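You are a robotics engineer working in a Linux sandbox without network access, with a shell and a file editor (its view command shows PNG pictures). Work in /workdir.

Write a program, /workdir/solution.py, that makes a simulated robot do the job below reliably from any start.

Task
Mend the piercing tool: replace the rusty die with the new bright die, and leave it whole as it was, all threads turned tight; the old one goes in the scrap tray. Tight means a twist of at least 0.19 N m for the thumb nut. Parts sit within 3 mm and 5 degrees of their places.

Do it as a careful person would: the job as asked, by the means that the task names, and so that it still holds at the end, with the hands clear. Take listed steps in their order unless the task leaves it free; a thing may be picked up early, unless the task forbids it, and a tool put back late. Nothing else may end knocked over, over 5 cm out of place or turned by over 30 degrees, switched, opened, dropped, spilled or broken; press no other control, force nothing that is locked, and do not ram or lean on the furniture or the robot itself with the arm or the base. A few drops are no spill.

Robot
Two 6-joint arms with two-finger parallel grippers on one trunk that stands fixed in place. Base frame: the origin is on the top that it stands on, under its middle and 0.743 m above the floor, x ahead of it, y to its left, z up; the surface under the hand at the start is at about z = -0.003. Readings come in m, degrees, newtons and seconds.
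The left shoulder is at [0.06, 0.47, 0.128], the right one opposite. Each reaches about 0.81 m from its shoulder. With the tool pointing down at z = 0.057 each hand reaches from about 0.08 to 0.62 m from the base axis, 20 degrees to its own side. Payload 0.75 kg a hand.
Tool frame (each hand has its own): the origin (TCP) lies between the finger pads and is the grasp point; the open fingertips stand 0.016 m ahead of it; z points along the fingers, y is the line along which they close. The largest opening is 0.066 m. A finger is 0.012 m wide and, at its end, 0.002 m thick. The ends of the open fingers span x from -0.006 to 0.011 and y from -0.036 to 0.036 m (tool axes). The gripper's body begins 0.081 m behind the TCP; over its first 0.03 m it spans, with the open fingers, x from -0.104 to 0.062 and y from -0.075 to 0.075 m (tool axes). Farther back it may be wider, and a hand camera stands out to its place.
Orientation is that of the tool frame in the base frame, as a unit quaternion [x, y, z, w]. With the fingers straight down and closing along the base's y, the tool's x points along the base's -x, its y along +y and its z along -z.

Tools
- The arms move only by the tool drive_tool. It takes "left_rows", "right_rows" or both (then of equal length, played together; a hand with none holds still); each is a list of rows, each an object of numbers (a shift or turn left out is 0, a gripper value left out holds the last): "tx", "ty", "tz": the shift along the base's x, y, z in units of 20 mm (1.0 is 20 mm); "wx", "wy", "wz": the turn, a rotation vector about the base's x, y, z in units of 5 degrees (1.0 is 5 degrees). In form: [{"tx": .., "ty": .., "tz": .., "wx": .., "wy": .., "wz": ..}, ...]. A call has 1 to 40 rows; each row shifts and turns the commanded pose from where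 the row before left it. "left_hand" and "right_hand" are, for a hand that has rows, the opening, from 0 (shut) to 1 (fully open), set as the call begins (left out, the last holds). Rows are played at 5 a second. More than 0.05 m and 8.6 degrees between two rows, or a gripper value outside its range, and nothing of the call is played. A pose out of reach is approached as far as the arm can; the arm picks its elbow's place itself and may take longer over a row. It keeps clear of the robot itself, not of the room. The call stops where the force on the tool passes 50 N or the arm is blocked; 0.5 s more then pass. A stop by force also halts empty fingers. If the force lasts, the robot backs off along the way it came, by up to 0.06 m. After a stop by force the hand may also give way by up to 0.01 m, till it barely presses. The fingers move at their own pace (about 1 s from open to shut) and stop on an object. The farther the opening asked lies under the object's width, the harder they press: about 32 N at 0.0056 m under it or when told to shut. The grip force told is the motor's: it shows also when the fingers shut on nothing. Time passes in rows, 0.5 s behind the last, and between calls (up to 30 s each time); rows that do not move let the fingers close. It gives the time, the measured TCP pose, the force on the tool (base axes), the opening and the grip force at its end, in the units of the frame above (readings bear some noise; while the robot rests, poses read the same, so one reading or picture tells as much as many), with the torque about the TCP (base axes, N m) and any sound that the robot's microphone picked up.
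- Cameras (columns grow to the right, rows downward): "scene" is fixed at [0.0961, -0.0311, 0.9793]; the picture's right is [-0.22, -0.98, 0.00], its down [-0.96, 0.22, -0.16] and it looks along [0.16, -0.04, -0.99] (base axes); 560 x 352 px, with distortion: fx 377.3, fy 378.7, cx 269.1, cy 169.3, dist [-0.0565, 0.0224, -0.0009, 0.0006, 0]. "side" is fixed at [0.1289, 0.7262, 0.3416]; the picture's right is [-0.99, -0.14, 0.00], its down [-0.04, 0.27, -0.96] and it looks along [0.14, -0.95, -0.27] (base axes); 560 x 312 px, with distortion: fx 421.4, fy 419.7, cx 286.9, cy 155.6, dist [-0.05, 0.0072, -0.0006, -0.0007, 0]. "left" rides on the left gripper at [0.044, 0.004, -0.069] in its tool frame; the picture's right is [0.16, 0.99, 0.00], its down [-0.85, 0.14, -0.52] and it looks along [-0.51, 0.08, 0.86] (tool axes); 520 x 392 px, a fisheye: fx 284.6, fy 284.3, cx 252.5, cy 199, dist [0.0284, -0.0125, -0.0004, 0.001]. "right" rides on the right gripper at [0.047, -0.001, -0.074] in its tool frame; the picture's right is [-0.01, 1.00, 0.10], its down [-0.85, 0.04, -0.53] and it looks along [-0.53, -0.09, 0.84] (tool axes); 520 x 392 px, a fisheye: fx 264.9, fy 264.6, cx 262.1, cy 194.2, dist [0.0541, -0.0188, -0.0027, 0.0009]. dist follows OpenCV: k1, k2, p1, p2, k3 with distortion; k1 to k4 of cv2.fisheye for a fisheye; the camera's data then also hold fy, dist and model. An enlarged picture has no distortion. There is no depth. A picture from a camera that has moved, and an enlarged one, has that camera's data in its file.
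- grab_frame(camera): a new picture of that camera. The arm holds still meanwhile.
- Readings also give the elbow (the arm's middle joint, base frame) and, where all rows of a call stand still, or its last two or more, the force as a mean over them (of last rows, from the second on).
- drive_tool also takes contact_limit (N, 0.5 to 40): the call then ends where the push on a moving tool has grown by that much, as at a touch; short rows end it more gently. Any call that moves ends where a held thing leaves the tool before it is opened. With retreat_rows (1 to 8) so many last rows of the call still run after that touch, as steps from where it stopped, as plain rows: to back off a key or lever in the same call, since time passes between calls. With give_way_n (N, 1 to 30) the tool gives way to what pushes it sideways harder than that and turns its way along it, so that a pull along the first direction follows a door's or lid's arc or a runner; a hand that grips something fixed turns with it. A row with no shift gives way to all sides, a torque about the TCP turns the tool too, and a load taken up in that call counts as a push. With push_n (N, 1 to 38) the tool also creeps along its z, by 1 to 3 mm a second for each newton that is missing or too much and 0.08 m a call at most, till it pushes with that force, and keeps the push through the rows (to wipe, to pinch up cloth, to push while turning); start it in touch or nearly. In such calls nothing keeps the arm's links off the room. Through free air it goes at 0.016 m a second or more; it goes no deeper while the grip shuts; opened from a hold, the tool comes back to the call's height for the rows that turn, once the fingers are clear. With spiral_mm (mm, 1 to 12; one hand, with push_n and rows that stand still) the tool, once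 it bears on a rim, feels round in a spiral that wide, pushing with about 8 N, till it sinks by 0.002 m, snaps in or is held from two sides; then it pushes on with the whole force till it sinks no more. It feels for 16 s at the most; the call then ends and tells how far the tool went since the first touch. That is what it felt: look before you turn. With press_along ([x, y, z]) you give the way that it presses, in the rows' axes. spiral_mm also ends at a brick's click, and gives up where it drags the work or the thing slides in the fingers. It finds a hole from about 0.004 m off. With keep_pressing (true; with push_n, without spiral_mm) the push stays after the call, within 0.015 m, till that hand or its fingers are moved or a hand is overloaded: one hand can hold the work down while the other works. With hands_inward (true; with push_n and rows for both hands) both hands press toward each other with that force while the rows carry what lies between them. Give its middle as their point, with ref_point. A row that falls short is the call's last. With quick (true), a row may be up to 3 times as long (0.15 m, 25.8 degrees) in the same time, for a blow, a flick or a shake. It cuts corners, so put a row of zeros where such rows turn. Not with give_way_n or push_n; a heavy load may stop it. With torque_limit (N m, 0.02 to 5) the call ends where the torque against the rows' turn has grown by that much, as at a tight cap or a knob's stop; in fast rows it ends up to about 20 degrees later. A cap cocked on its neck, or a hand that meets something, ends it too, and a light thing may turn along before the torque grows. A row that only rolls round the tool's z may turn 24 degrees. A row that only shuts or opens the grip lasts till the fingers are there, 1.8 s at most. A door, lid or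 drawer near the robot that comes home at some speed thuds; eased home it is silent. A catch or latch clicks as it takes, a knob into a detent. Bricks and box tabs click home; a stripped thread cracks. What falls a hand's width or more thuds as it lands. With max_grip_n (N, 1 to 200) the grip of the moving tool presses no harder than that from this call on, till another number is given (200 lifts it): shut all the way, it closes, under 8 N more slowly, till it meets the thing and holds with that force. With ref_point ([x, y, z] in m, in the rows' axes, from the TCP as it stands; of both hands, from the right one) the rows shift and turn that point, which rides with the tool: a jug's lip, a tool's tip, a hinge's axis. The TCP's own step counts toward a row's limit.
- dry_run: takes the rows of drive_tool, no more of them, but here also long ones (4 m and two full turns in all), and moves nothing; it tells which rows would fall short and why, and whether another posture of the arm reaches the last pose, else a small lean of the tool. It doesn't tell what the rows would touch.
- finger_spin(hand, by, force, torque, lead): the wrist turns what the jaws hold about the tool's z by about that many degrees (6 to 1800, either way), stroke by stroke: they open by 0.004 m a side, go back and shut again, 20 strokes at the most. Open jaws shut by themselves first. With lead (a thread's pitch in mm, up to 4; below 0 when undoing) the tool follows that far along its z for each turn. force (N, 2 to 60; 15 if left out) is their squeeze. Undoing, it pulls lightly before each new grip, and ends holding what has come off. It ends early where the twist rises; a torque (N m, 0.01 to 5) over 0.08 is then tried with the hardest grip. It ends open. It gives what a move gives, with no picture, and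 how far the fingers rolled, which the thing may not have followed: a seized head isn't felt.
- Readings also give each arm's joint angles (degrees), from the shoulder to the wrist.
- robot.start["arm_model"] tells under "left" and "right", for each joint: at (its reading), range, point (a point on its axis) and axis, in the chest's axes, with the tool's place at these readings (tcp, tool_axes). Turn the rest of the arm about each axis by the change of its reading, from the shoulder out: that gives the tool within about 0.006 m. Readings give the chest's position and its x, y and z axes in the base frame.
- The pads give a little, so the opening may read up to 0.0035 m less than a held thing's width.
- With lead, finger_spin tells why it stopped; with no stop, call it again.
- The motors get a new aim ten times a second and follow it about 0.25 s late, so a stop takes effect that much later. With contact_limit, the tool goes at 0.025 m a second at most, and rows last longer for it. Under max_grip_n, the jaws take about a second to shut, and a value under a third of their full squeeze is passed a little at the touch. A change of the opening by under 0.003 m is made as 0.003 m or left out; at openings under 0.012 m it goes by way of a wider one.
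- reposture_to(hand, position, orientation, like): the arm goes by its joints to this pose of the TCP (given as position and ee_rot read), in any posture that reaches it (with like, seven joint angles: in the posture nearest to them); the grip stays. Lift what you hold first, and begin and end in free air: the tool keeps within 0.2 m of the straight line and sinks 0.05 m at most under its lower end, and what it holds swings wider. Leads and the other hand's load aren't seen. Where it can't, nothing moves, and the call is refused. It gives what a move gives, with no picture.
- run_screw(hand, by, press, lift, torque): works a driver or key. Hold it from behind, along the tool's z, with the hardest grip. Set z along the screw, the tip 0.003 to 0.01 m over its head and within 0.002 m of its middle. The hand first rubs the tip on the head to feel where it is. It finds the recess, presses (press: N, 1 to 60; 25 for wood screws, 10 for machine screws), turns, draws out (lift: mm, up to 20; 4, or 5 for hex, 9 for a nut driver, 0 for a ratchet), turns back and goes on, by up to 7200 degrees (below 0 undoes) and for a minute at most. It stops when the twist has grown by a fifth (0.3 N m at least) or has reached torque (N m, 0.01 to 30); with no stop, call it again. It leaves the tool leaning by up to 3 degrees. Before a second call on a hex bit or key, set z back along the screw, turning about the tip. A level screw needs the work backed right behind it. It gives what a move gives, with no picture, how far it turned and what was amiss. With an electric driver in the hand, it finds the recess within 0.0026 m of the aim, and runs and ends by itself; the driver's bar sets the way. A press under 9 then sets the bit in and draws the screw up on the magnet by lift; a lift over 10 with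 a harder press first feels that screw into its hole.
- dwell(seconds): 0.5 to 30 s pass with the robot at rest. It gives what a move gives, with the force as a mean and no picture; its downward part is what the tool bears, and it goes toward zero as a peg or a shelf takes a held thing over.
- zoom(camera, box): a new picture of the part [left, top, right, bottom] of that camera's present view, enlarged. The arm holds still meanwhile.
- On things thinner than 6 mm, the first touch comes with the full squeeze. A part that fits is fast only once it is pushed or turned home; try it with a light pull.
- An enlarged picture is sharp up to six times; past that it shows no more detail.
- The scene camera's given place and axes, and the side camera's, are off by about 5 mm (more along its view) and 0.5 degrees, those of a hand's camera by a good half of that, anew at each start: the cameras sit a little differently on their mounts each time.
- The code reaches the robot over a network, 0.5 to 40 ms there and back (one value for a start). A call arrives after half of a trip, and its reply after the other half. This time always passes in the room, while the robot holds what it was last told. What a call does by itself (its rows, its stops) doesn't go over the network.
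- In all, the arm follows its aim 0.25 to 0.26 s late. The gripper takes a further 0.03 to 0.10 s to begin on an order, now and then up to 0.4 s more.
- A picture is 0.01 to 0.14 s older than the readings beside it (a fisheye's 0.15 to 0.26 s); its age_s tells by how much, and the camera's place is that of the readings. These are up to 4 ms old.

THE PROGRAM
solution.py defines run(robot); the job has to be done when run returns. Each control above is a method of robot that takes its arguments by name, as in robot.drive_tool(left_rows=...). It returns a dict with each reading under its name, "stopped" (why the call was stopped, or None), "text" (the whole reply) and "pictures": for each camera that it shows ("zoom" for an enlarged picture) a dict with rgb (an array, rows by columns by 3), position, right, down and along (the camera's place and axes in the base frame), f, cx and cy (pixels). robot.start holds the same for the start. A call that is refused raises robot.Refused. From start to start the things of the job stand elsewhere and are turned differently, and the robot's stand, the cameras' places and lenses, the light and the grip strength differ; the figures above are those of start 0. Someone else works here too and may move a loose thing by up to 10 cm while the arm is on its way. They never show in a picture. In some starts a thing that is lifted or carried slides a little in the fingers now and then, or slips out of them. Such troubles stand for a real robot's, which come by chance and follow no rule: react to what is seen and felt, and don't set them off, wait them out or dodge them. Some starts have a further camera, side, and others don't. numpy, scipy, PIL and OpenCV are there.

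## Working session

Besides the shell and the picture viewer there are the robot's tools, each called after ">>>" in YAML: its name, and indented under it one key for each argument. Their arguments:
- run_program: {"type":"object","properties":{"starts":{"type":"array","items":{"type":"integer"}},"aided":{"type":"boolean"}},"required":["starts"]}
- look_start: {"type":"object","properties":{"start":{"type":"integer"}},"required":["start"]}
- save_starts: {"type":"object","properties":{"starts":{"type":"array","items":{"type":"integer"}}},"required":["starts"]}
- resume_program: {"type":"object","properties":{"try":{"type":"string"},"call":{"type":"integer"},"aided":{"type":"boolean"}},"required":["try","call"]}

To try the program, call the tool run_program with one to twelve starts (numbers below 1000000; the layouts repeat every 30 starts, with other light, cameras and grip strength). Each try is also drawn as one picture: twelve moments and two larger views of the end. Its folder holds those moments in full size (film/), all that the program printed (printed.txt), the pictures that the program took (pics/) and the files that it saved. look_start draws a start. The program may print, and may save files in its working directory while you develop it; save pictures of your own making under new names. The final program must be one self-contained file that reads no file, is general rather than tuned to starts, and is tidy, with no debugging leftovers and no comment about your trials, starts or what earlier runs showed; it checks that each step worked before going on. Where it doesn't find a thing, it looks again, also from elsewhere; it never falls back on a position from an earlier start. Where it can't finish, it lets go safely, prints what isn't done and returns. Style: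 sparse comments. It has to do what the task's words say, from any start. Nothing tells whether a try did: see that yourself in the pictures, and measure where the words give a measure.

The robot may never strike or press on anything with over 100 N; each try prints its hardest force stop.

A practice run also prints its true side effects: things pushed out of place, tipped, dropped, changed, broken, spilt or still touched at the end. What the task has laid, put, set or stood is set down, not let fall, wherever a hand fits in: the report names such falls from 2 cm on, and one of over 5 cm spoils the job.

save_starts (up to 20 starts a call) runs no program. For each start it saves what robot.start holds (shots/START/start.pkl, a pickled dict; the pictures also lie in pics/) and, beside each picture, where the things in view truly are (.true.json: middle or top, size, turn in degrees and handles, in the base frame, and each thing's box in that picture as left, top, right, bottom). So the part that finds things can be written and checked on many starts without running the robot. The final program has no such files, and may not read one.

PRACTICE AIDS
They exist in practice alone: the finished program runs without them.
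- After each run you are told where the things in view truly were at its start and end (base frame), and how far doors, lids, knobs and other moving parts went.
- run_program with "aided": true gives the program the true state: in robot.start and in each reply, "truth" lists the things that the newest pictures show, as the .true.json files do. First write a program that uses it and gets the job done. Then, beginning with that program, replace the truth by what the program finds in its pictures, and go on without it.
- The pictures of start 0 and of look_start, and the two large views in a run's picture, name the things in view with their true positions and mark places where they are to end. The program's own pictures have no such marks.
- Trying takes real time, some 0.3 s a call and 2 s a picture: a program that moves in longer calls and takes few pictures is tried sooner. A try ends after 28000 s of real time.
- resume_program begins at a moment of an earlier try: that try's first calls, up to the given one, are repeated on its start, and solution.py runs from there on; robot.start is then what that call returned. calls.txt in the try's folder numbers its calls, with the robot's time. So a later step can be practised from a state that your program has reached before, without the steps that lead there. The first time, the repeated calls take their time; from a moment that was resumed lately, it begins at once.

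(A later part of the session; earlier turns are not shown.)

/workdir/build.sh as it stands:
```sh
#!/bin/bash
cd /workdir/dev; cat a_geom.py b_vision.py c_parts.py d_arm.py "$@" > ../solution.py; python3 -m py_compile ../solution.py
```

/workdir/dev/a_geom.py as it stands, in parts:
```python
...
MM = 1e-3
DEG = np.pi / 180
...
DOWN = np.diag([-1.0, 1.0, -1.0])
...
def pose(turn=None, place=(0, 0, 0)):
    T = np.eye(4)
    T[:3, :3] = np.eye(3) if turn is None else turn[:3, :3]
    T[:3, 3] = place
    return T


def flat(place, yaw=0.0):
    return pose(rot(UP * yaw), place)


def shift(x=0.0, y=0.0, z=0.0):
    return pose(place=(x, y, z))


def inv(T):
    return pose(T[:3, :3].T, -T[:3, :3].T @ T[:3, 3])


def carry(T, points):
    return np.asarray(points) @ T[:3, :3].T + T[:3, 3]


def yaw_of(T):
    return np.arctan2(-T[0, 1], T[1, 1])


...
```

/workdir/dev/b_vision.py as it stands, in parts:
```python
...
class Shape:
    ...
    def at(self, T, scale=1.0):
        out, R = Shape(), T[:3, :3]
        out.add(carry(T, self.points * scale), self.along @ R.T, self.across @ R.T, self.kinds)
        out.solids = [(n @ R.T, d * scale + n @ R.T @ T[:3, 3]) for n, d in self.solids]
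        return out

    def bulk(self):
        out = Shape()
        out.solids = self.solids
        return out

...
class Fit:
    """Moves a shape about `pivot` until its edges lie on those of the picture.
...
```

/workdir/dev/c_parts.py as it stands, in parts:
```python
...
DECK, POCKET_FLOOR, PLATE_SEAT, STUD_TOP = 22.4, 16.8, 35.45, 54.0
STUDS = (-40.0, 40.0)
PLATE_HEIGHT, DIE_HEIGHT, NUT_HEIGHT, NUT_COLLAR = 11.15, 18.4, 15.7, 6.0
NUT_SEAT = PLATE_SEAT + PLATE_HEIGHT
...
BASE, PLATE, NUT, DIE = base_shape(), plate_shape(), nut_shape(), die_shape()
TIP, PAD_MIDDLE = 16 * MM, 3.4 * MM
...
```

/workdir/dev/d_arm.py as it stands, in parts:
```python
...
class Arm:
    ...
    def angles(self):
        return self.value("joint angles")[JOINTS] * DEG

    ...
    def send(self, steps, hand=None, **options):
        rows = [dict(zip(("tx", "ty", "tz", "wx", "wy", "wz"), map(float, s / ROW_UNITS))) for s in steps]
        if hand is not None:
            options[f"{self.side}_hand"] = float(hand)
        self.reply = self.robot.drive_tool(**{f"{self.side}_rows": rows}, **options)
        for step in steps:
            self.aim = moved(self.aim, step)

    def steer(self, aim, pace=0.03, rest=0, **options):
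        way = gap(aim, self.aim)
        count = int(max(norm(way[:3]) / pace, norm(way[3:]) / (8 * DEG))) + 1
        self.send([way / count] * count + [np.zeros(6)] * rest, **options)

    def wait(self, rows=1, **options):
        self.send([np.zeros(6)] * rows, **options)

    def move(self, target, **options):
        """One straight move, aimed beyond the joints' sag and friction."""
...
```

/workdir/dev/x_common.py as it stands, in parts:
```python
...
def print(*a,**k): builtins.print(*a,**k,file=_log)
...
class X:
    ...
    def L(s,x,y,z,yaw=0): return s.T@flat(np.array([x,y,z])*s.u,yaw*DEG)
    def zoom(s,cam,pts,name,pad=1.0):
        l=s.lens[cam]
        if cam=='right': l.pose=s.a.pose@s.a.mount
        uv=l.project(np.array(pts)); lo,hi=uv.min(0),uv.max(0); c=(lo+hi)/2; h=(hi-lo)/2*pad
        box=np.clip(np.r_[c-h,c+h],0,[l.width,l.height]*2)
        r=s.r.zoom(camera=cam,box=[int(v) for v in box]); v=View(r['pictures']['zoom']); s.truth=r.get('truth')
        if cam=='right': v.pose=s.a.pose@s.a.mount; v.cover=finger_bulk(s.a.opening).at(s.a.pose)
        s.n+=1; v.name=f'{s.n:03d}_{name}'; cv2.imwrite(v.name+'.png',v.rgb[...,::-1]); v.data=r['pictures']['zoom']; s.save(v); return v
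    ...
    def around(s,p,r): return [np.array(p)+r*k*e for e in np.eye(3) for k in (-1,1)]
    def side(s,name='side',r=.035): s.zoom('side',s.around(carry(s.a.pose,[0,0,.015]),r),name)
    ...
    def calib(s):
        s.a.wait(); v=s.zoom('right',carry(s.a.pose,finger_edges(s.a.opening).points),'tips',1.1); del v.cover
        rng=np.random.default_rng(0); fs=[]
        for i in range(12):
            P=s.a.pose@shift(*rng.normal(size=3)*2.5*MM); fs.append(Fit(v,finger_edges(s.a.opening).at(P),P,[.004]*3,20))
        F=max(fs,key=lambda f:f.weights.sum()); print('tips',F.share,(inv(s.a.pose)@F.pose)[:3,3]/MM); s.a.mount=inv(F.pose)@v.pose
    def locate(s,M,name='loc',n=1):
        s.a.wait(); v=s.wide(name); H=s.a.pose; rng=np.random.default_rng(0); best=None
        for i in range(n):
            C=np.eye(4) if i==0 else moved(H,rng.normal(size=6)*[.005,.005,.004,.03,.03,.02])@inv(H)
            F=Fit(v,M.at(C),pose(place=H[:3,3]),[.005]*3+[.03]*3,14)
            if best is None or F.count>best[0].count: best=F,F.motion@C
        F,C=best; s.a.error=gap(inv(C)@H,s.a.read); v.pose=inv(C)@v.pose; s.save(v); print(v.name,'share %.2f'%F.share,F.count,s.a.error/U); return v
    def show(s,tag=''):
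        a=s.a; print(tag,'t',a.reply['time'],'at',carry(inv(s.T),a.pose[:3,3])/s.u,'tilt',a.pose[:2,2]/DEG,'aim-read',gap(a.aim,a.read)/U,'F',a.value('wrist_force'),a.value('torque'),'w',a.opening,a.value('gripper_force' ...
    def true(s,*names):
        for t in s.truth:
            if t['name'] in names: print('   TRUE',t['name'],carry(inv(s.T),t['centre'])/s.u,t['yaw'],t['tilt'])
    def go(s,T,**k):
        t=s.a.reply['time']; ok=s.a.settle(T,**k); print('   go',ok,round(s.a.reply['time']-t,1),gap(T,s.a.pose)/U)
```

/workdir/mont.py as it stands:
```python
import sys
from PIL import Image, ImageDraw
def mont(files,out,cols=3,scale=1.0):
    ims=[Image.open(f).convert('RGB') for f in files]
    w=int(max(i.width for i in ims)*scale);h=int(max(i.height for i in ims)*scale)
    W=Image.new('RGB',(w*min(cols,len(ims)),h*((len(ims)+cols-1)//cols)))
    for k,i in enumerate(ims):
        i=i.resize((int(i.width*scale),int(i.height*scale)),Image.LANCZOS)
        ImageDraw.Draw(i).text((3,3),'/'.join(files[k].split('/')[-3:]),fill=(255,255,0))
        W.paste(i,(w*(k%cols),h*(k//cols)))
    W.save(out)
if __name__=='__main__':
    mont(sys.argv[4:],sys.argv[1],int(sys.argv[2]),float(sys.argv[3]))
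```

```bash
cd /workdir/runs/008_start4; cat log.txt; python3 ../../mont.py /tmp/m.png 4 0.7 00[4-9]*.png 01[2-4]*.png
```

```text
tips 1.0 [-4.55 -2.74 -0.2 ]
002_loc share 0.98 522 [-1.1  -1.38 -1.02  0.62  0.54 -0.1 ]
   go True 6.2 [ 0.14 -0.18  0.34 -0.03 -0.01 -0.07]
003_loc share 0.96 316 [-0.83 -2.   -0.92  0.46  0.5  -0.3 ]
   go True 4.2 [ 0.48 -0.06  0.54 -0.27 -0.02  0.13]
   go True 2.8 [-0.22  0.14 -0.16 -0.11 -0.03 -0.11]
004_loc share 0.91 247 [-0.6  -2.13 -0.82  0.6   0.45 -0.39]
   go True 1.5 [-0.26 -0.33 -0.56 -0.01 -0.07  0.23]
at t 21.6 at [39.67  0.21 66.15] tilt [-0.07  0.01] aim-read [ 0.91  4.23  2.82  2.5  -0.97  0.4 ] F [ 2.5  2.8 -0.4] [-0.05 -0.03  0.05] w 0.041 0.0 j6 150 None []
shut t 22.9 at [39.49  0.09 67.28] tilt [0.44 0.47] aim-read [ 1.01  4.03  1.62  2.04 -0.46  0.16] F [3.9 4.6 0.5] [-0.07  0.27  0.04] w 0.0269 33.1 j6 150 None []
006_loc share 0.91 231 [-0.48 -2.28 -0.92  0.49  0.51 -0.38]
   TRUE thumb nut [-40.65   0.45  56.03] 45.0 0
   TRUE thumb nut [39.72 -0.55 55.09] -96.0 0
spin t 57.8 at [39.87  0.53 68.02] tilt [0.21 0.36] aim-read [   0.71    4.33    0.72    3.26    2.78 -178.52] F [ 0.1 -0.2  0.6] [-0.04 -0.01  0.08] w 0.0658 0.0 j6 -29 None ['fingers rolled: -360.0', 'strokes: 3']
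   TRUE thumb nut [-40.65   0.45  56.03] 45.0 0
   TRUE thumb nut [39.72 -0.55 56.03] -97.0 0
wait t 58.5 at [39.87  0.53 68.02] tilt [0.21 0.36] aim-read [   0.71    4.33    0.72    3.26    2.78 -178.52] F [1.2 0.5 0.2] [-0.05  0.02  0.05] w 0.0658 0.0 j6 -29 None []
spin t 97.2 at [40.64  0.33 67.74] tilt [0.28 0.27] aim-read [   1.01    5.13    1.02    3.39    2.61 -177.39] F [ 0.5  1.5 -0.3] [-0.04  0.01  0.02] w 0.0418 0.0 j6 -28 None ['fingers rolled: -360.0', 'strokes: 4']
   TRUE thumb nut [-40.65   0.45  56.03] 45.0 0
   TRUE thumb nut [39.72 -0.55 56.97] -97.0 0
wait t 97.9 at [40.64  0.33 67.74] tilt [0.28 0.27] aim-read [   1.01    5.13    1.02    3.39    2.61 -177.39] F [ 0.3 -0.2  0.2] [-0.01 -0.01  0.03] w 0.0418 0.0 j6 -28 None []
spin t 135.3 at [41.69  0.25 67.37] tilt [0.02 0.04] aim-read [   1.21    6.23    1.42    3.01    2.21 -175.93] F [-0.1  0.4  0.5] [-0.03  0.02  0.  ] w 0.0416 0.0 j6 -26 None ['fingers rolled: -360.0', 'strokes: 4']
   TRUE thumb nut [-40.65   0.45  56.03] 45.0 0
   TRUE thumb nut [39.72 -0.55 57.9 ] -94.0 0
wait t 136.0 at [41.69  0.25 67.37] tilt [0.02 0.04] aim-read [   1.21    6.23    1.42    3.01    2.21 -175.93] F [-0.1  0.3  0.6] [-0.05  0.05 -0.03] w 0.0416 0.1 j6 -26 None []
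spin t 196.5 at [35.4  -0.13 67.65] tilt [ 0.71 -0.22] aim-read [  0.91  -0.47   1.12  -3.62  -1.83 172.53] F [-0.1 -0.2  0. ] [-0.03  0.03  0.  ] w 0.0658 0.0 j6 -36 None ['fingers rolled: -360.0', 'strokes: 4']
   TRUE thumb nut [-40.65   0.45  56.03] 45.0 0
   TRUE thumb nut [39.72 -0.55 59.78] -94.0 0
wait t 197.2 at [35.4  -0.13 67.65] tilt [ 0.71 -0.22] aim-read [  0.91  -0.47   1.12  -3.62  -1.83 172.53] F [-0.3 -0.3  0.2] [-0.04  0.01  0.01] w 0.0658 0.0 j6 -36 None []
spin t 241.6 at [38.67  0.22 67.09] tilt [0.46 0.49] aim-read [  0.91   3.03   1.72  -3.36  -2.95 173.83] F [0.5 0.6 0. ] [0.   0.04 0.02] w 0.0626 0.1 j6 -36 None ['fingers rolled: -360.0', 'strokes: 4']
   TRUE thumb nut [-40.65   0.45  56.03] 45.0 0
   TRUE thumb nut [39.72 -0.55 60.72] -97.0 0
wait t 242.3 at [38.67  0.22 66.99] tilt [0.46 0.49] aim-read [  0.91   3.03   1.82  -3.36  -2.95 173.83] F [ 1.9  1.9 -0.5] [-0.05  0.04 -0.03] w 0.0626 0.1 j6 -36 None []
up t 244.4 at [39.55 -0.07 94.13] tilt [0.22 0.09] aim-read [ 4.51  7.21  8.08  3.39 -1.5   0.67] F [-0.7  0.5 -4. ] [0.06 0.   0.  ] w 0.0626 0.1 j6 -36 None []
013_loc share 0.90 422 [-1.33 -1.99 -0.8   0.63  0.8  -0.29]
   TRUE thumb nut [-40.65   0.45  56.03] 45.0 0
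   TRUE thumb nut [39.72 -0.55 60.72] -97.0 0
```

View /tmp/m.png

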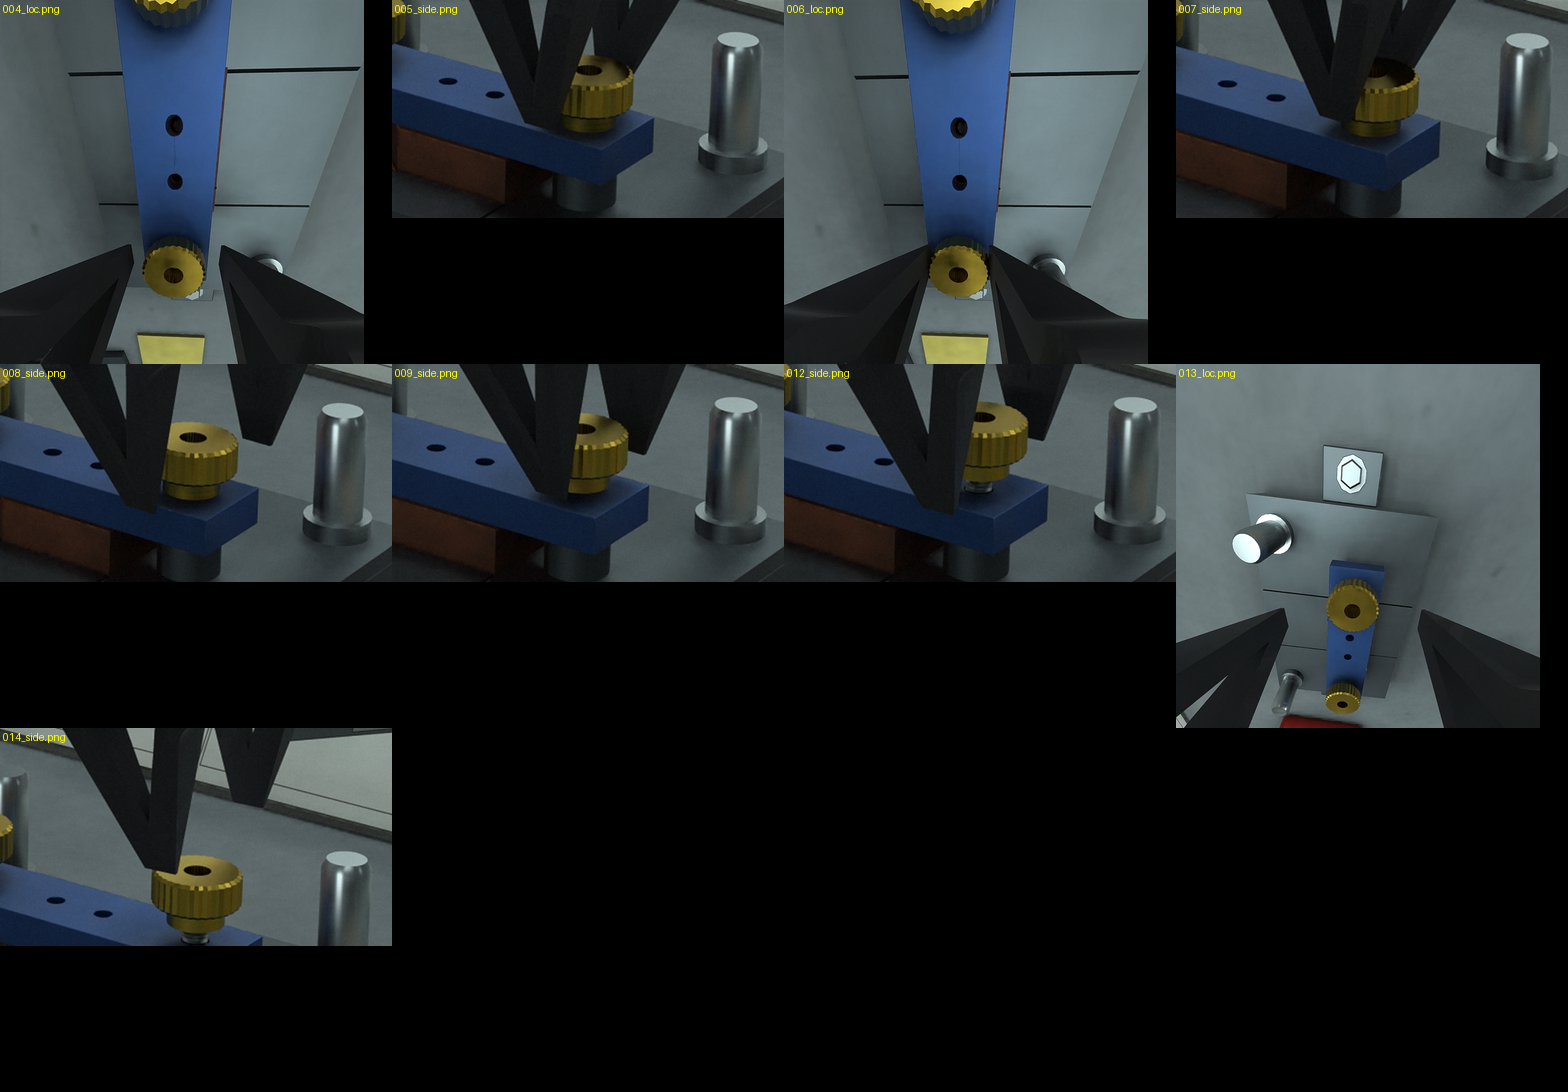

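```bash
cd /workdir; cat >> dev/x_common.py <<'E'
    def roll(s,deg,pace=20,**k):
        n=int(abs(deg)/pace)+1; s.a.send([np.r_[0,0,0,s.a.aim[:3,2]*deg*DEG/n]]*n,**k)
    def here(s,p): return flat(p,yaw_of(s.a.pose))@pose(DOWN)@shift(z=-TIP)
    def nut(s,N,name='nut',free=(.002,.002,.003,.05,.05,0)):
        v=s.zoom('right',s.around(carry(N,[0,0,.009]),.02),name); F=Fit(v,NUT.at(N,s.u),N@shift(z=.012),free,40)
        N=F.motion@N; v.N=N; print('   nut %.2f'%F.share,carry(inv(s.T),N[:3,3])/s.u,N[:2,2]/DEG,'in hand',carry(inv(s.a.pose),N[:3,3])/MM); pickle.dump(N,open(v.name+'.N','wb')); return N
E
cat > dev/e4.py <<'E'
def run(robot):
    x=X(robot); a=x.a; L=x.L; D=flat((0,0,0),90*DEG)@pose(DOWN)
    M=BASE.at(x.T,x.u)+PLATE.at(L(0,0,PLATE_SEAT),x.u)+DIE.at(L(0,0,POCKET_FLOOR),x.u).bulk()
    for k in STUDS: M=M+NUT.at(L(k,0,NUT_SEAT+1),x.u).bulk()
    a.move(L(0,15,150)@D); x.calib(); x.locate(M,n=50)
    k=40; N=L(k,0,NUT_SEAT)
    P=lambda dz=0: N[:3,3]+[0,0,(NUT_COLLAR-2)*x.u+dz]
    x.go(x.here(P(.03))); a.wait(hand=.64); x.locate(M); N=x.nut(N)
    x.roll(150-a.angles[5]/DEG); x.go(x.here(P(.012)))
    for i in range(12):
        x.go(x.here(P())); a.wait(hand=0); x.show('shut')
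        x.roll(-300); x.show('rolled'); z=a.pose[2,3]; A=a.aim.copy()
        a.steer(shift(z=.012)@a.aim,pace=.004); x.show('pull'); a.wait(); N=x.nut(N if a.pose[2,3]-z<.003 else shift(z=a.pose[2,3]-z)@N); x.true('thumb nut')
        if a.pose[2,3]-z>.004: break
        a.steer(A); a.wait(hand=.64); x.roll(300); x.show('back'); N=L(k,0,carry(inv(x.T),N[:3,3])[2]/x.u)
    x.side(); Hn=inv(a.pose)@N
    a.move(shift(z=.02)@a.pose,pace=.005); x.show('up'); x.locate(M); x.side(); x.nut(a.pose@Hn); x.true('thumb nut')
    for i in range(3):
        x.roll(90); x.locate(M); x.nut(a.pose@Hn); x.zoom('right',x.around(L(k,0,NUT_SEAT)[:3,3],.025),'stud')
E
./build.sh x_common.py e4.py
```

```text
(no output)
```

>>> run_program:
  starts: [4]
  aided: true

```text
start 4: the program ran to its end; ended at 127 s after 127 calls; force stops 0; side effects: pt nut1 is still touched; picture: runs/009_start4/film.png
truly, at the start (base frame, m): bright die middle [0.122, -0.12, 0.002], turned 174.0 degrees; stripper plate middle [0.254, -0.173, 0.036], turned -96.0 degrees; thumb nut middle [0.259, -0.13, 0.052], turned 45.0 degrees; thumb nut middle [0.249, -0.215, 0.051], turned -96.0 degrees; rusty die middle [0.254, -0.173, 0.02], turned -96.0 degrees; scrap tray top [0.31, 0.07, -0.004], turned -100.0 degrees; die bench bin middle [0.658, 0.402, 0.02], turned -108.0 degrees; tool leaflet middle [0.574, -0.177, 0.116], turned -98.0 degrees
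truly, at the end (base frame, m): bright die middle [0.122, -0.12, 0.002], turned 174.0 degrees; stripper plate middle [0.254, -0.173, 0.036], turned -96.0 degrees; thumb nut middle [0.259, -0.13, 0.052], turned 45.0 degrees; thumb nut middle [0.251, -0.215, 0.088], turned -77.0 degrees; rusty die middle [0.254, -0.173, 0.02], turned -96.0 degrees; scrap tray top [0.31, 0.07, -0.004], turned -100.0 degrees; scrap tray middle [0.31, 0.07, 0.006], turned -100.0 degrees; tool leaflet middle [0.574, -0.177, 0.116], turned -98.0 degrees; die bench bin middle [0.658, 0.402, 0.02], turned -108.0 degrees
```

```bash
cd /workdir/runs/009_start4; grep -v "40.65\|^back\|^shut" log.txt | cut -c1-190; tail -3 calls.txt; python3 ../../mont.py /tmp/m.png 4 0.8 004*.png 01[1-9]*.png 02[014]*.png
```

```text
tips 1.0 [-4.54 -2.73 -0.22]
002_loc share 0.98 503 [-1.32 -0.58 -0.71  0.67  0.65 -0.2 ]
   go True 6.8 [ 0.06 -0.08 -0.37 -0.06  0.01 -0.09]
003_loc share 0.95 354 [-1.07 -1.57 -0.67  0.69  0.64 -0.32]
   nut 0.74 [39.97  0.5  46.08] [-0.24 -0.  ] in hand [ 0.34  0.69 51.62]
   go True 2.8 [-0.26 -0.21  0.14  0.05 -0.28 -0.08]
   go True 1.4 [ 0.04 -0.31 -0.26  0.07  0.05  0.09]
rolled t 23.6 at [39.58 -0.34 66.29] tilt [-1.    0.74] aim-read [ 3.24  5.53  0.23  1.31 -1.67  1.32] F [-1.9 -4.7  0.6] [ 0.27  0.24 -0.13] w 0.0269 32.7 j6 -150 None []
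pull t 24.7 at [39.57 -0.25 66.57] tilt [-1.45  0.06] aim-read [ 3.14  5.53 11.93  2.   -2.1   0.51] F [  3.8   2.6 -26.4] [ 0.3  -0.19 -0.06] w 0.0269 33.3 j6 -151 None []
   nut 0.56 [39.32 -0.48 47.95] [-0.71 -0.34] in hand [ 0.37 -0.13 19.82]
   TRUE thumb nut [39.72 -0.55 56.03] -156.0 0
   go True 2.3 [ 0.22  0.31  0.64  0.14 -0.2  -0.  ]
rolled t 37.9 at [40.   -0.77 66.95] tilt [-1.43  0.54] aim-read [ 6.31  2.63 -0.54  1.2  -1.83  0.79] F [-4.2 -1.   1. ] [-0.15  0.06 -0.04] w 0.0269 33.0 j6 -151 None []
pull t 39.0 at [39.99 -0.68 67.13] tilt [-1.78 -0.01] aim-read [ 6.21  2.63 11.26  1.75 -2.18  0.32] F [  1.8   4.7 -26.2] [ 0.37 -0.14 -0.06] w 0.0269 33.4 j6 -151 None []
   nut 0.62 [39.34 -0.32 48.88] [-0.72 -0.26] in hand [ 1.23 -0.17 19.42]
   TRUE thumb nut [39.72 -0.55 56.97] 143.0 0
   go True 4.2 [-0.28  0.11 -0.38  0.15 -0.04  0.16]
rolled t 54.0 at [39.42  0.21 69.39] tilt [-0.75  0.67] aim-read [ 3.57  4.75  0.81  1.39 -1.74  0.78] F [-1.7 -0.4  2.4] [-0.28  0.12 -0.11] w 0.0269 32.8 j6 -150 None []
pull t 55.1 at [39.51  0.31 69.58] tilt [-0.71  0.45] aim-read [ 3.47  4.85 12.61  1.62 -1.69  0.43] F [  4.6   6.  -30.1] [ 0.3  -0.23 -0.04] w 0.0269 32.9 j6 -150 None []
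   nut 0.62 [39.32 -0.3  50.05] [-0.39 -0.86] in hand [-0.3  -0.24 20.8 ]
   TRUE thumb nut [39.72 -0.55 57.9 ] 80.0 0
   go True 1.4 [-0.38 -0.29 -0.24 -0.02 -0.03 -0.41]
rolled t 67.3 at [39.4   0.39 71.27] tilt [-0.83  1.01] aim-read [ 5.73  4.53  3.64  1.71 -2.02  0.73] F [-1.5 -1.9 -0.5] [ 0.19  0.08 -0.03] w 0.0267 32.8 j6 -151 None []
pull t 68.4 at [39.49  0.5  71.55] tilt [-1.09  0.6 ] aim-read [ 5.63  4.63 15.34  2.13 -2.27  0.26] F [  3.3   7.8 -29.8] [ 0.21 -0.31 -0.07] w 0.0267 33.3 j6 -152 None []
   nut 0.60 [39.21 -0.11 51.05] [-0.55 -0.77] in hand [-0.12 -0.2  21.84]
   TRUE thumb nut [39.72 -0.55 58.84] 18.0 0
   go True 5.7 [ 0.22  0.11  0.93  0.06 -0.11 -0.01]
rolled t 85.0 at [39.89 -0.69 70.89] tilt [-0.38  1.1 ] aim-read [ 3.19  3.21  2.16  1.19 -1.46  0.8 ] F [ 0.6 -1.9 -2.4] [ 0.45  0.   -0.03] w 0.0266 33.4 j6 -152 None []
pull t 86.1 at [39.88 -0.59 71.17] tilt [-0.84  0.53] aim-read [ 3.09  3.21 13.86  1.78 -1.9   0.11] F [  5.1   8.  -28.9] [ 0.23 -0.28 -0.03] w 0.0266 33.1 j6 -152 None []
   nut 0.57 [39.07 -0.31 52.26] [-0.74 -1.32] in hand [ 0.9  -0.29 20.14]
   TRUE thumb nut [39.72 -0.55 59.78] -43.0 0
   go True 6.3 [-0.28 -0.29 -0.18 -0.19 -0.01 -0.09]
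rolled t 103.2 at [39.94 -0.21 72.21] tilt [-0.83  1.01] aim-read [ 2.41  1.91  0.84  1.05 -1.49  0.47] F [ 0.7  0.1 -0.6] [ 0.34  0.02 -0.08] w 0.0264 33.6 j6 -152 None []
pull t 104.3 at [40.02 -0.11 72.39] tilt [-1.09  0.6 ] aim-read [ 2.31  2.01 12.64  1.46 -1.74  0.25] F [  6.2   9.1 -27.7] [ 0.3  -0.26 -0.03] w 0.0262 32.5 j6 -153 None []
   nut 0.73 [39.03  0.33 53.39] [-0.88 -1.31] in hand [ 1.22 -0.22 20.23]
   TRUE thumb nut [39.72 -0.55 60.72] -106.0 0
   go True 0.7 [0.02 0.21 0.42 0.06 0.06 0.41]
rolled t 116.3 at [39.07 -0.02 72.86] tilt [-1.29  0.44] aim-read [ 2.51  4.6  -0.57  1.42 -1.76  0.99] F [-1.5 -3.3  1. ] [-0.04  0.04 -0.02] w 0.0261 33.3 j6 -152 None []
pull t 117.4 at [40.56 -0.71 77.93] tilt [-1.73 -0.25] aim-read [ 3.41  6.1   6.03  2.11 -2.19  0.41] F [-0.9  0.2 -2.8] [ 0.   -0.09 -0.02] w 0.0261 32.8 j6 -152 None []
   nut 0.61 [40.14 -0.47 59.48] [-1.49 -1.12] in hand [ 1.03 -0.08 19.73]
   TRUE thumb nut [40.75 -1.38 66.36] -167.0 0
up t 119.7 at [39.66 -1.18 96.72] tilt [-2.5   0.05] aim-read [ 5.15  3.85  6.38  2.39 -2.01 -0.01] F [ 0.   0.1 -3.6] [ 0.   -0.06 -0.02] w 0.0261 33.0 j6 -153 None []
013_loc share 0.96 387 [-0.96 -1.97 -0.83  0.45  0.57 -0.41]
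   nut 0.63 [39.22 -0.51 79.16] [-1.   -1.41] in hand [ 1.35 -0.1  19.4 ]
   TRUE thumb nut [39.82 -1.48 86.08] -167.0 1
016_loc share 0.78 285 [-1.17 -2.02 -0.56  0.57  0.83 -0.32]
   nut 0.65 [36.92  0.37 82.26] [0.38 1.5 ] in hand [ 1.27 -0.14 19.56]
019_loc share 0.88 315 [-1.33 -1.55 -0.55  0.66  0.62 -0.4 ]
   nut 0.60 [37.58  1.59 81.77] [ 3.97 -1.23] in hand [ 1.18  0.11 19.64]
022_loc share 0.91 332 [-0.72 -1.49 -0.95  0.64  0.69 -0.26]
   nut 0.60 [38.61  0.94 83.07] [ 1.24 -4.11] in hand [ 1.16  0.12 19.68]
125 127.2 s zoom
126 127.3 s zoom
127 127.3 s zoom
```

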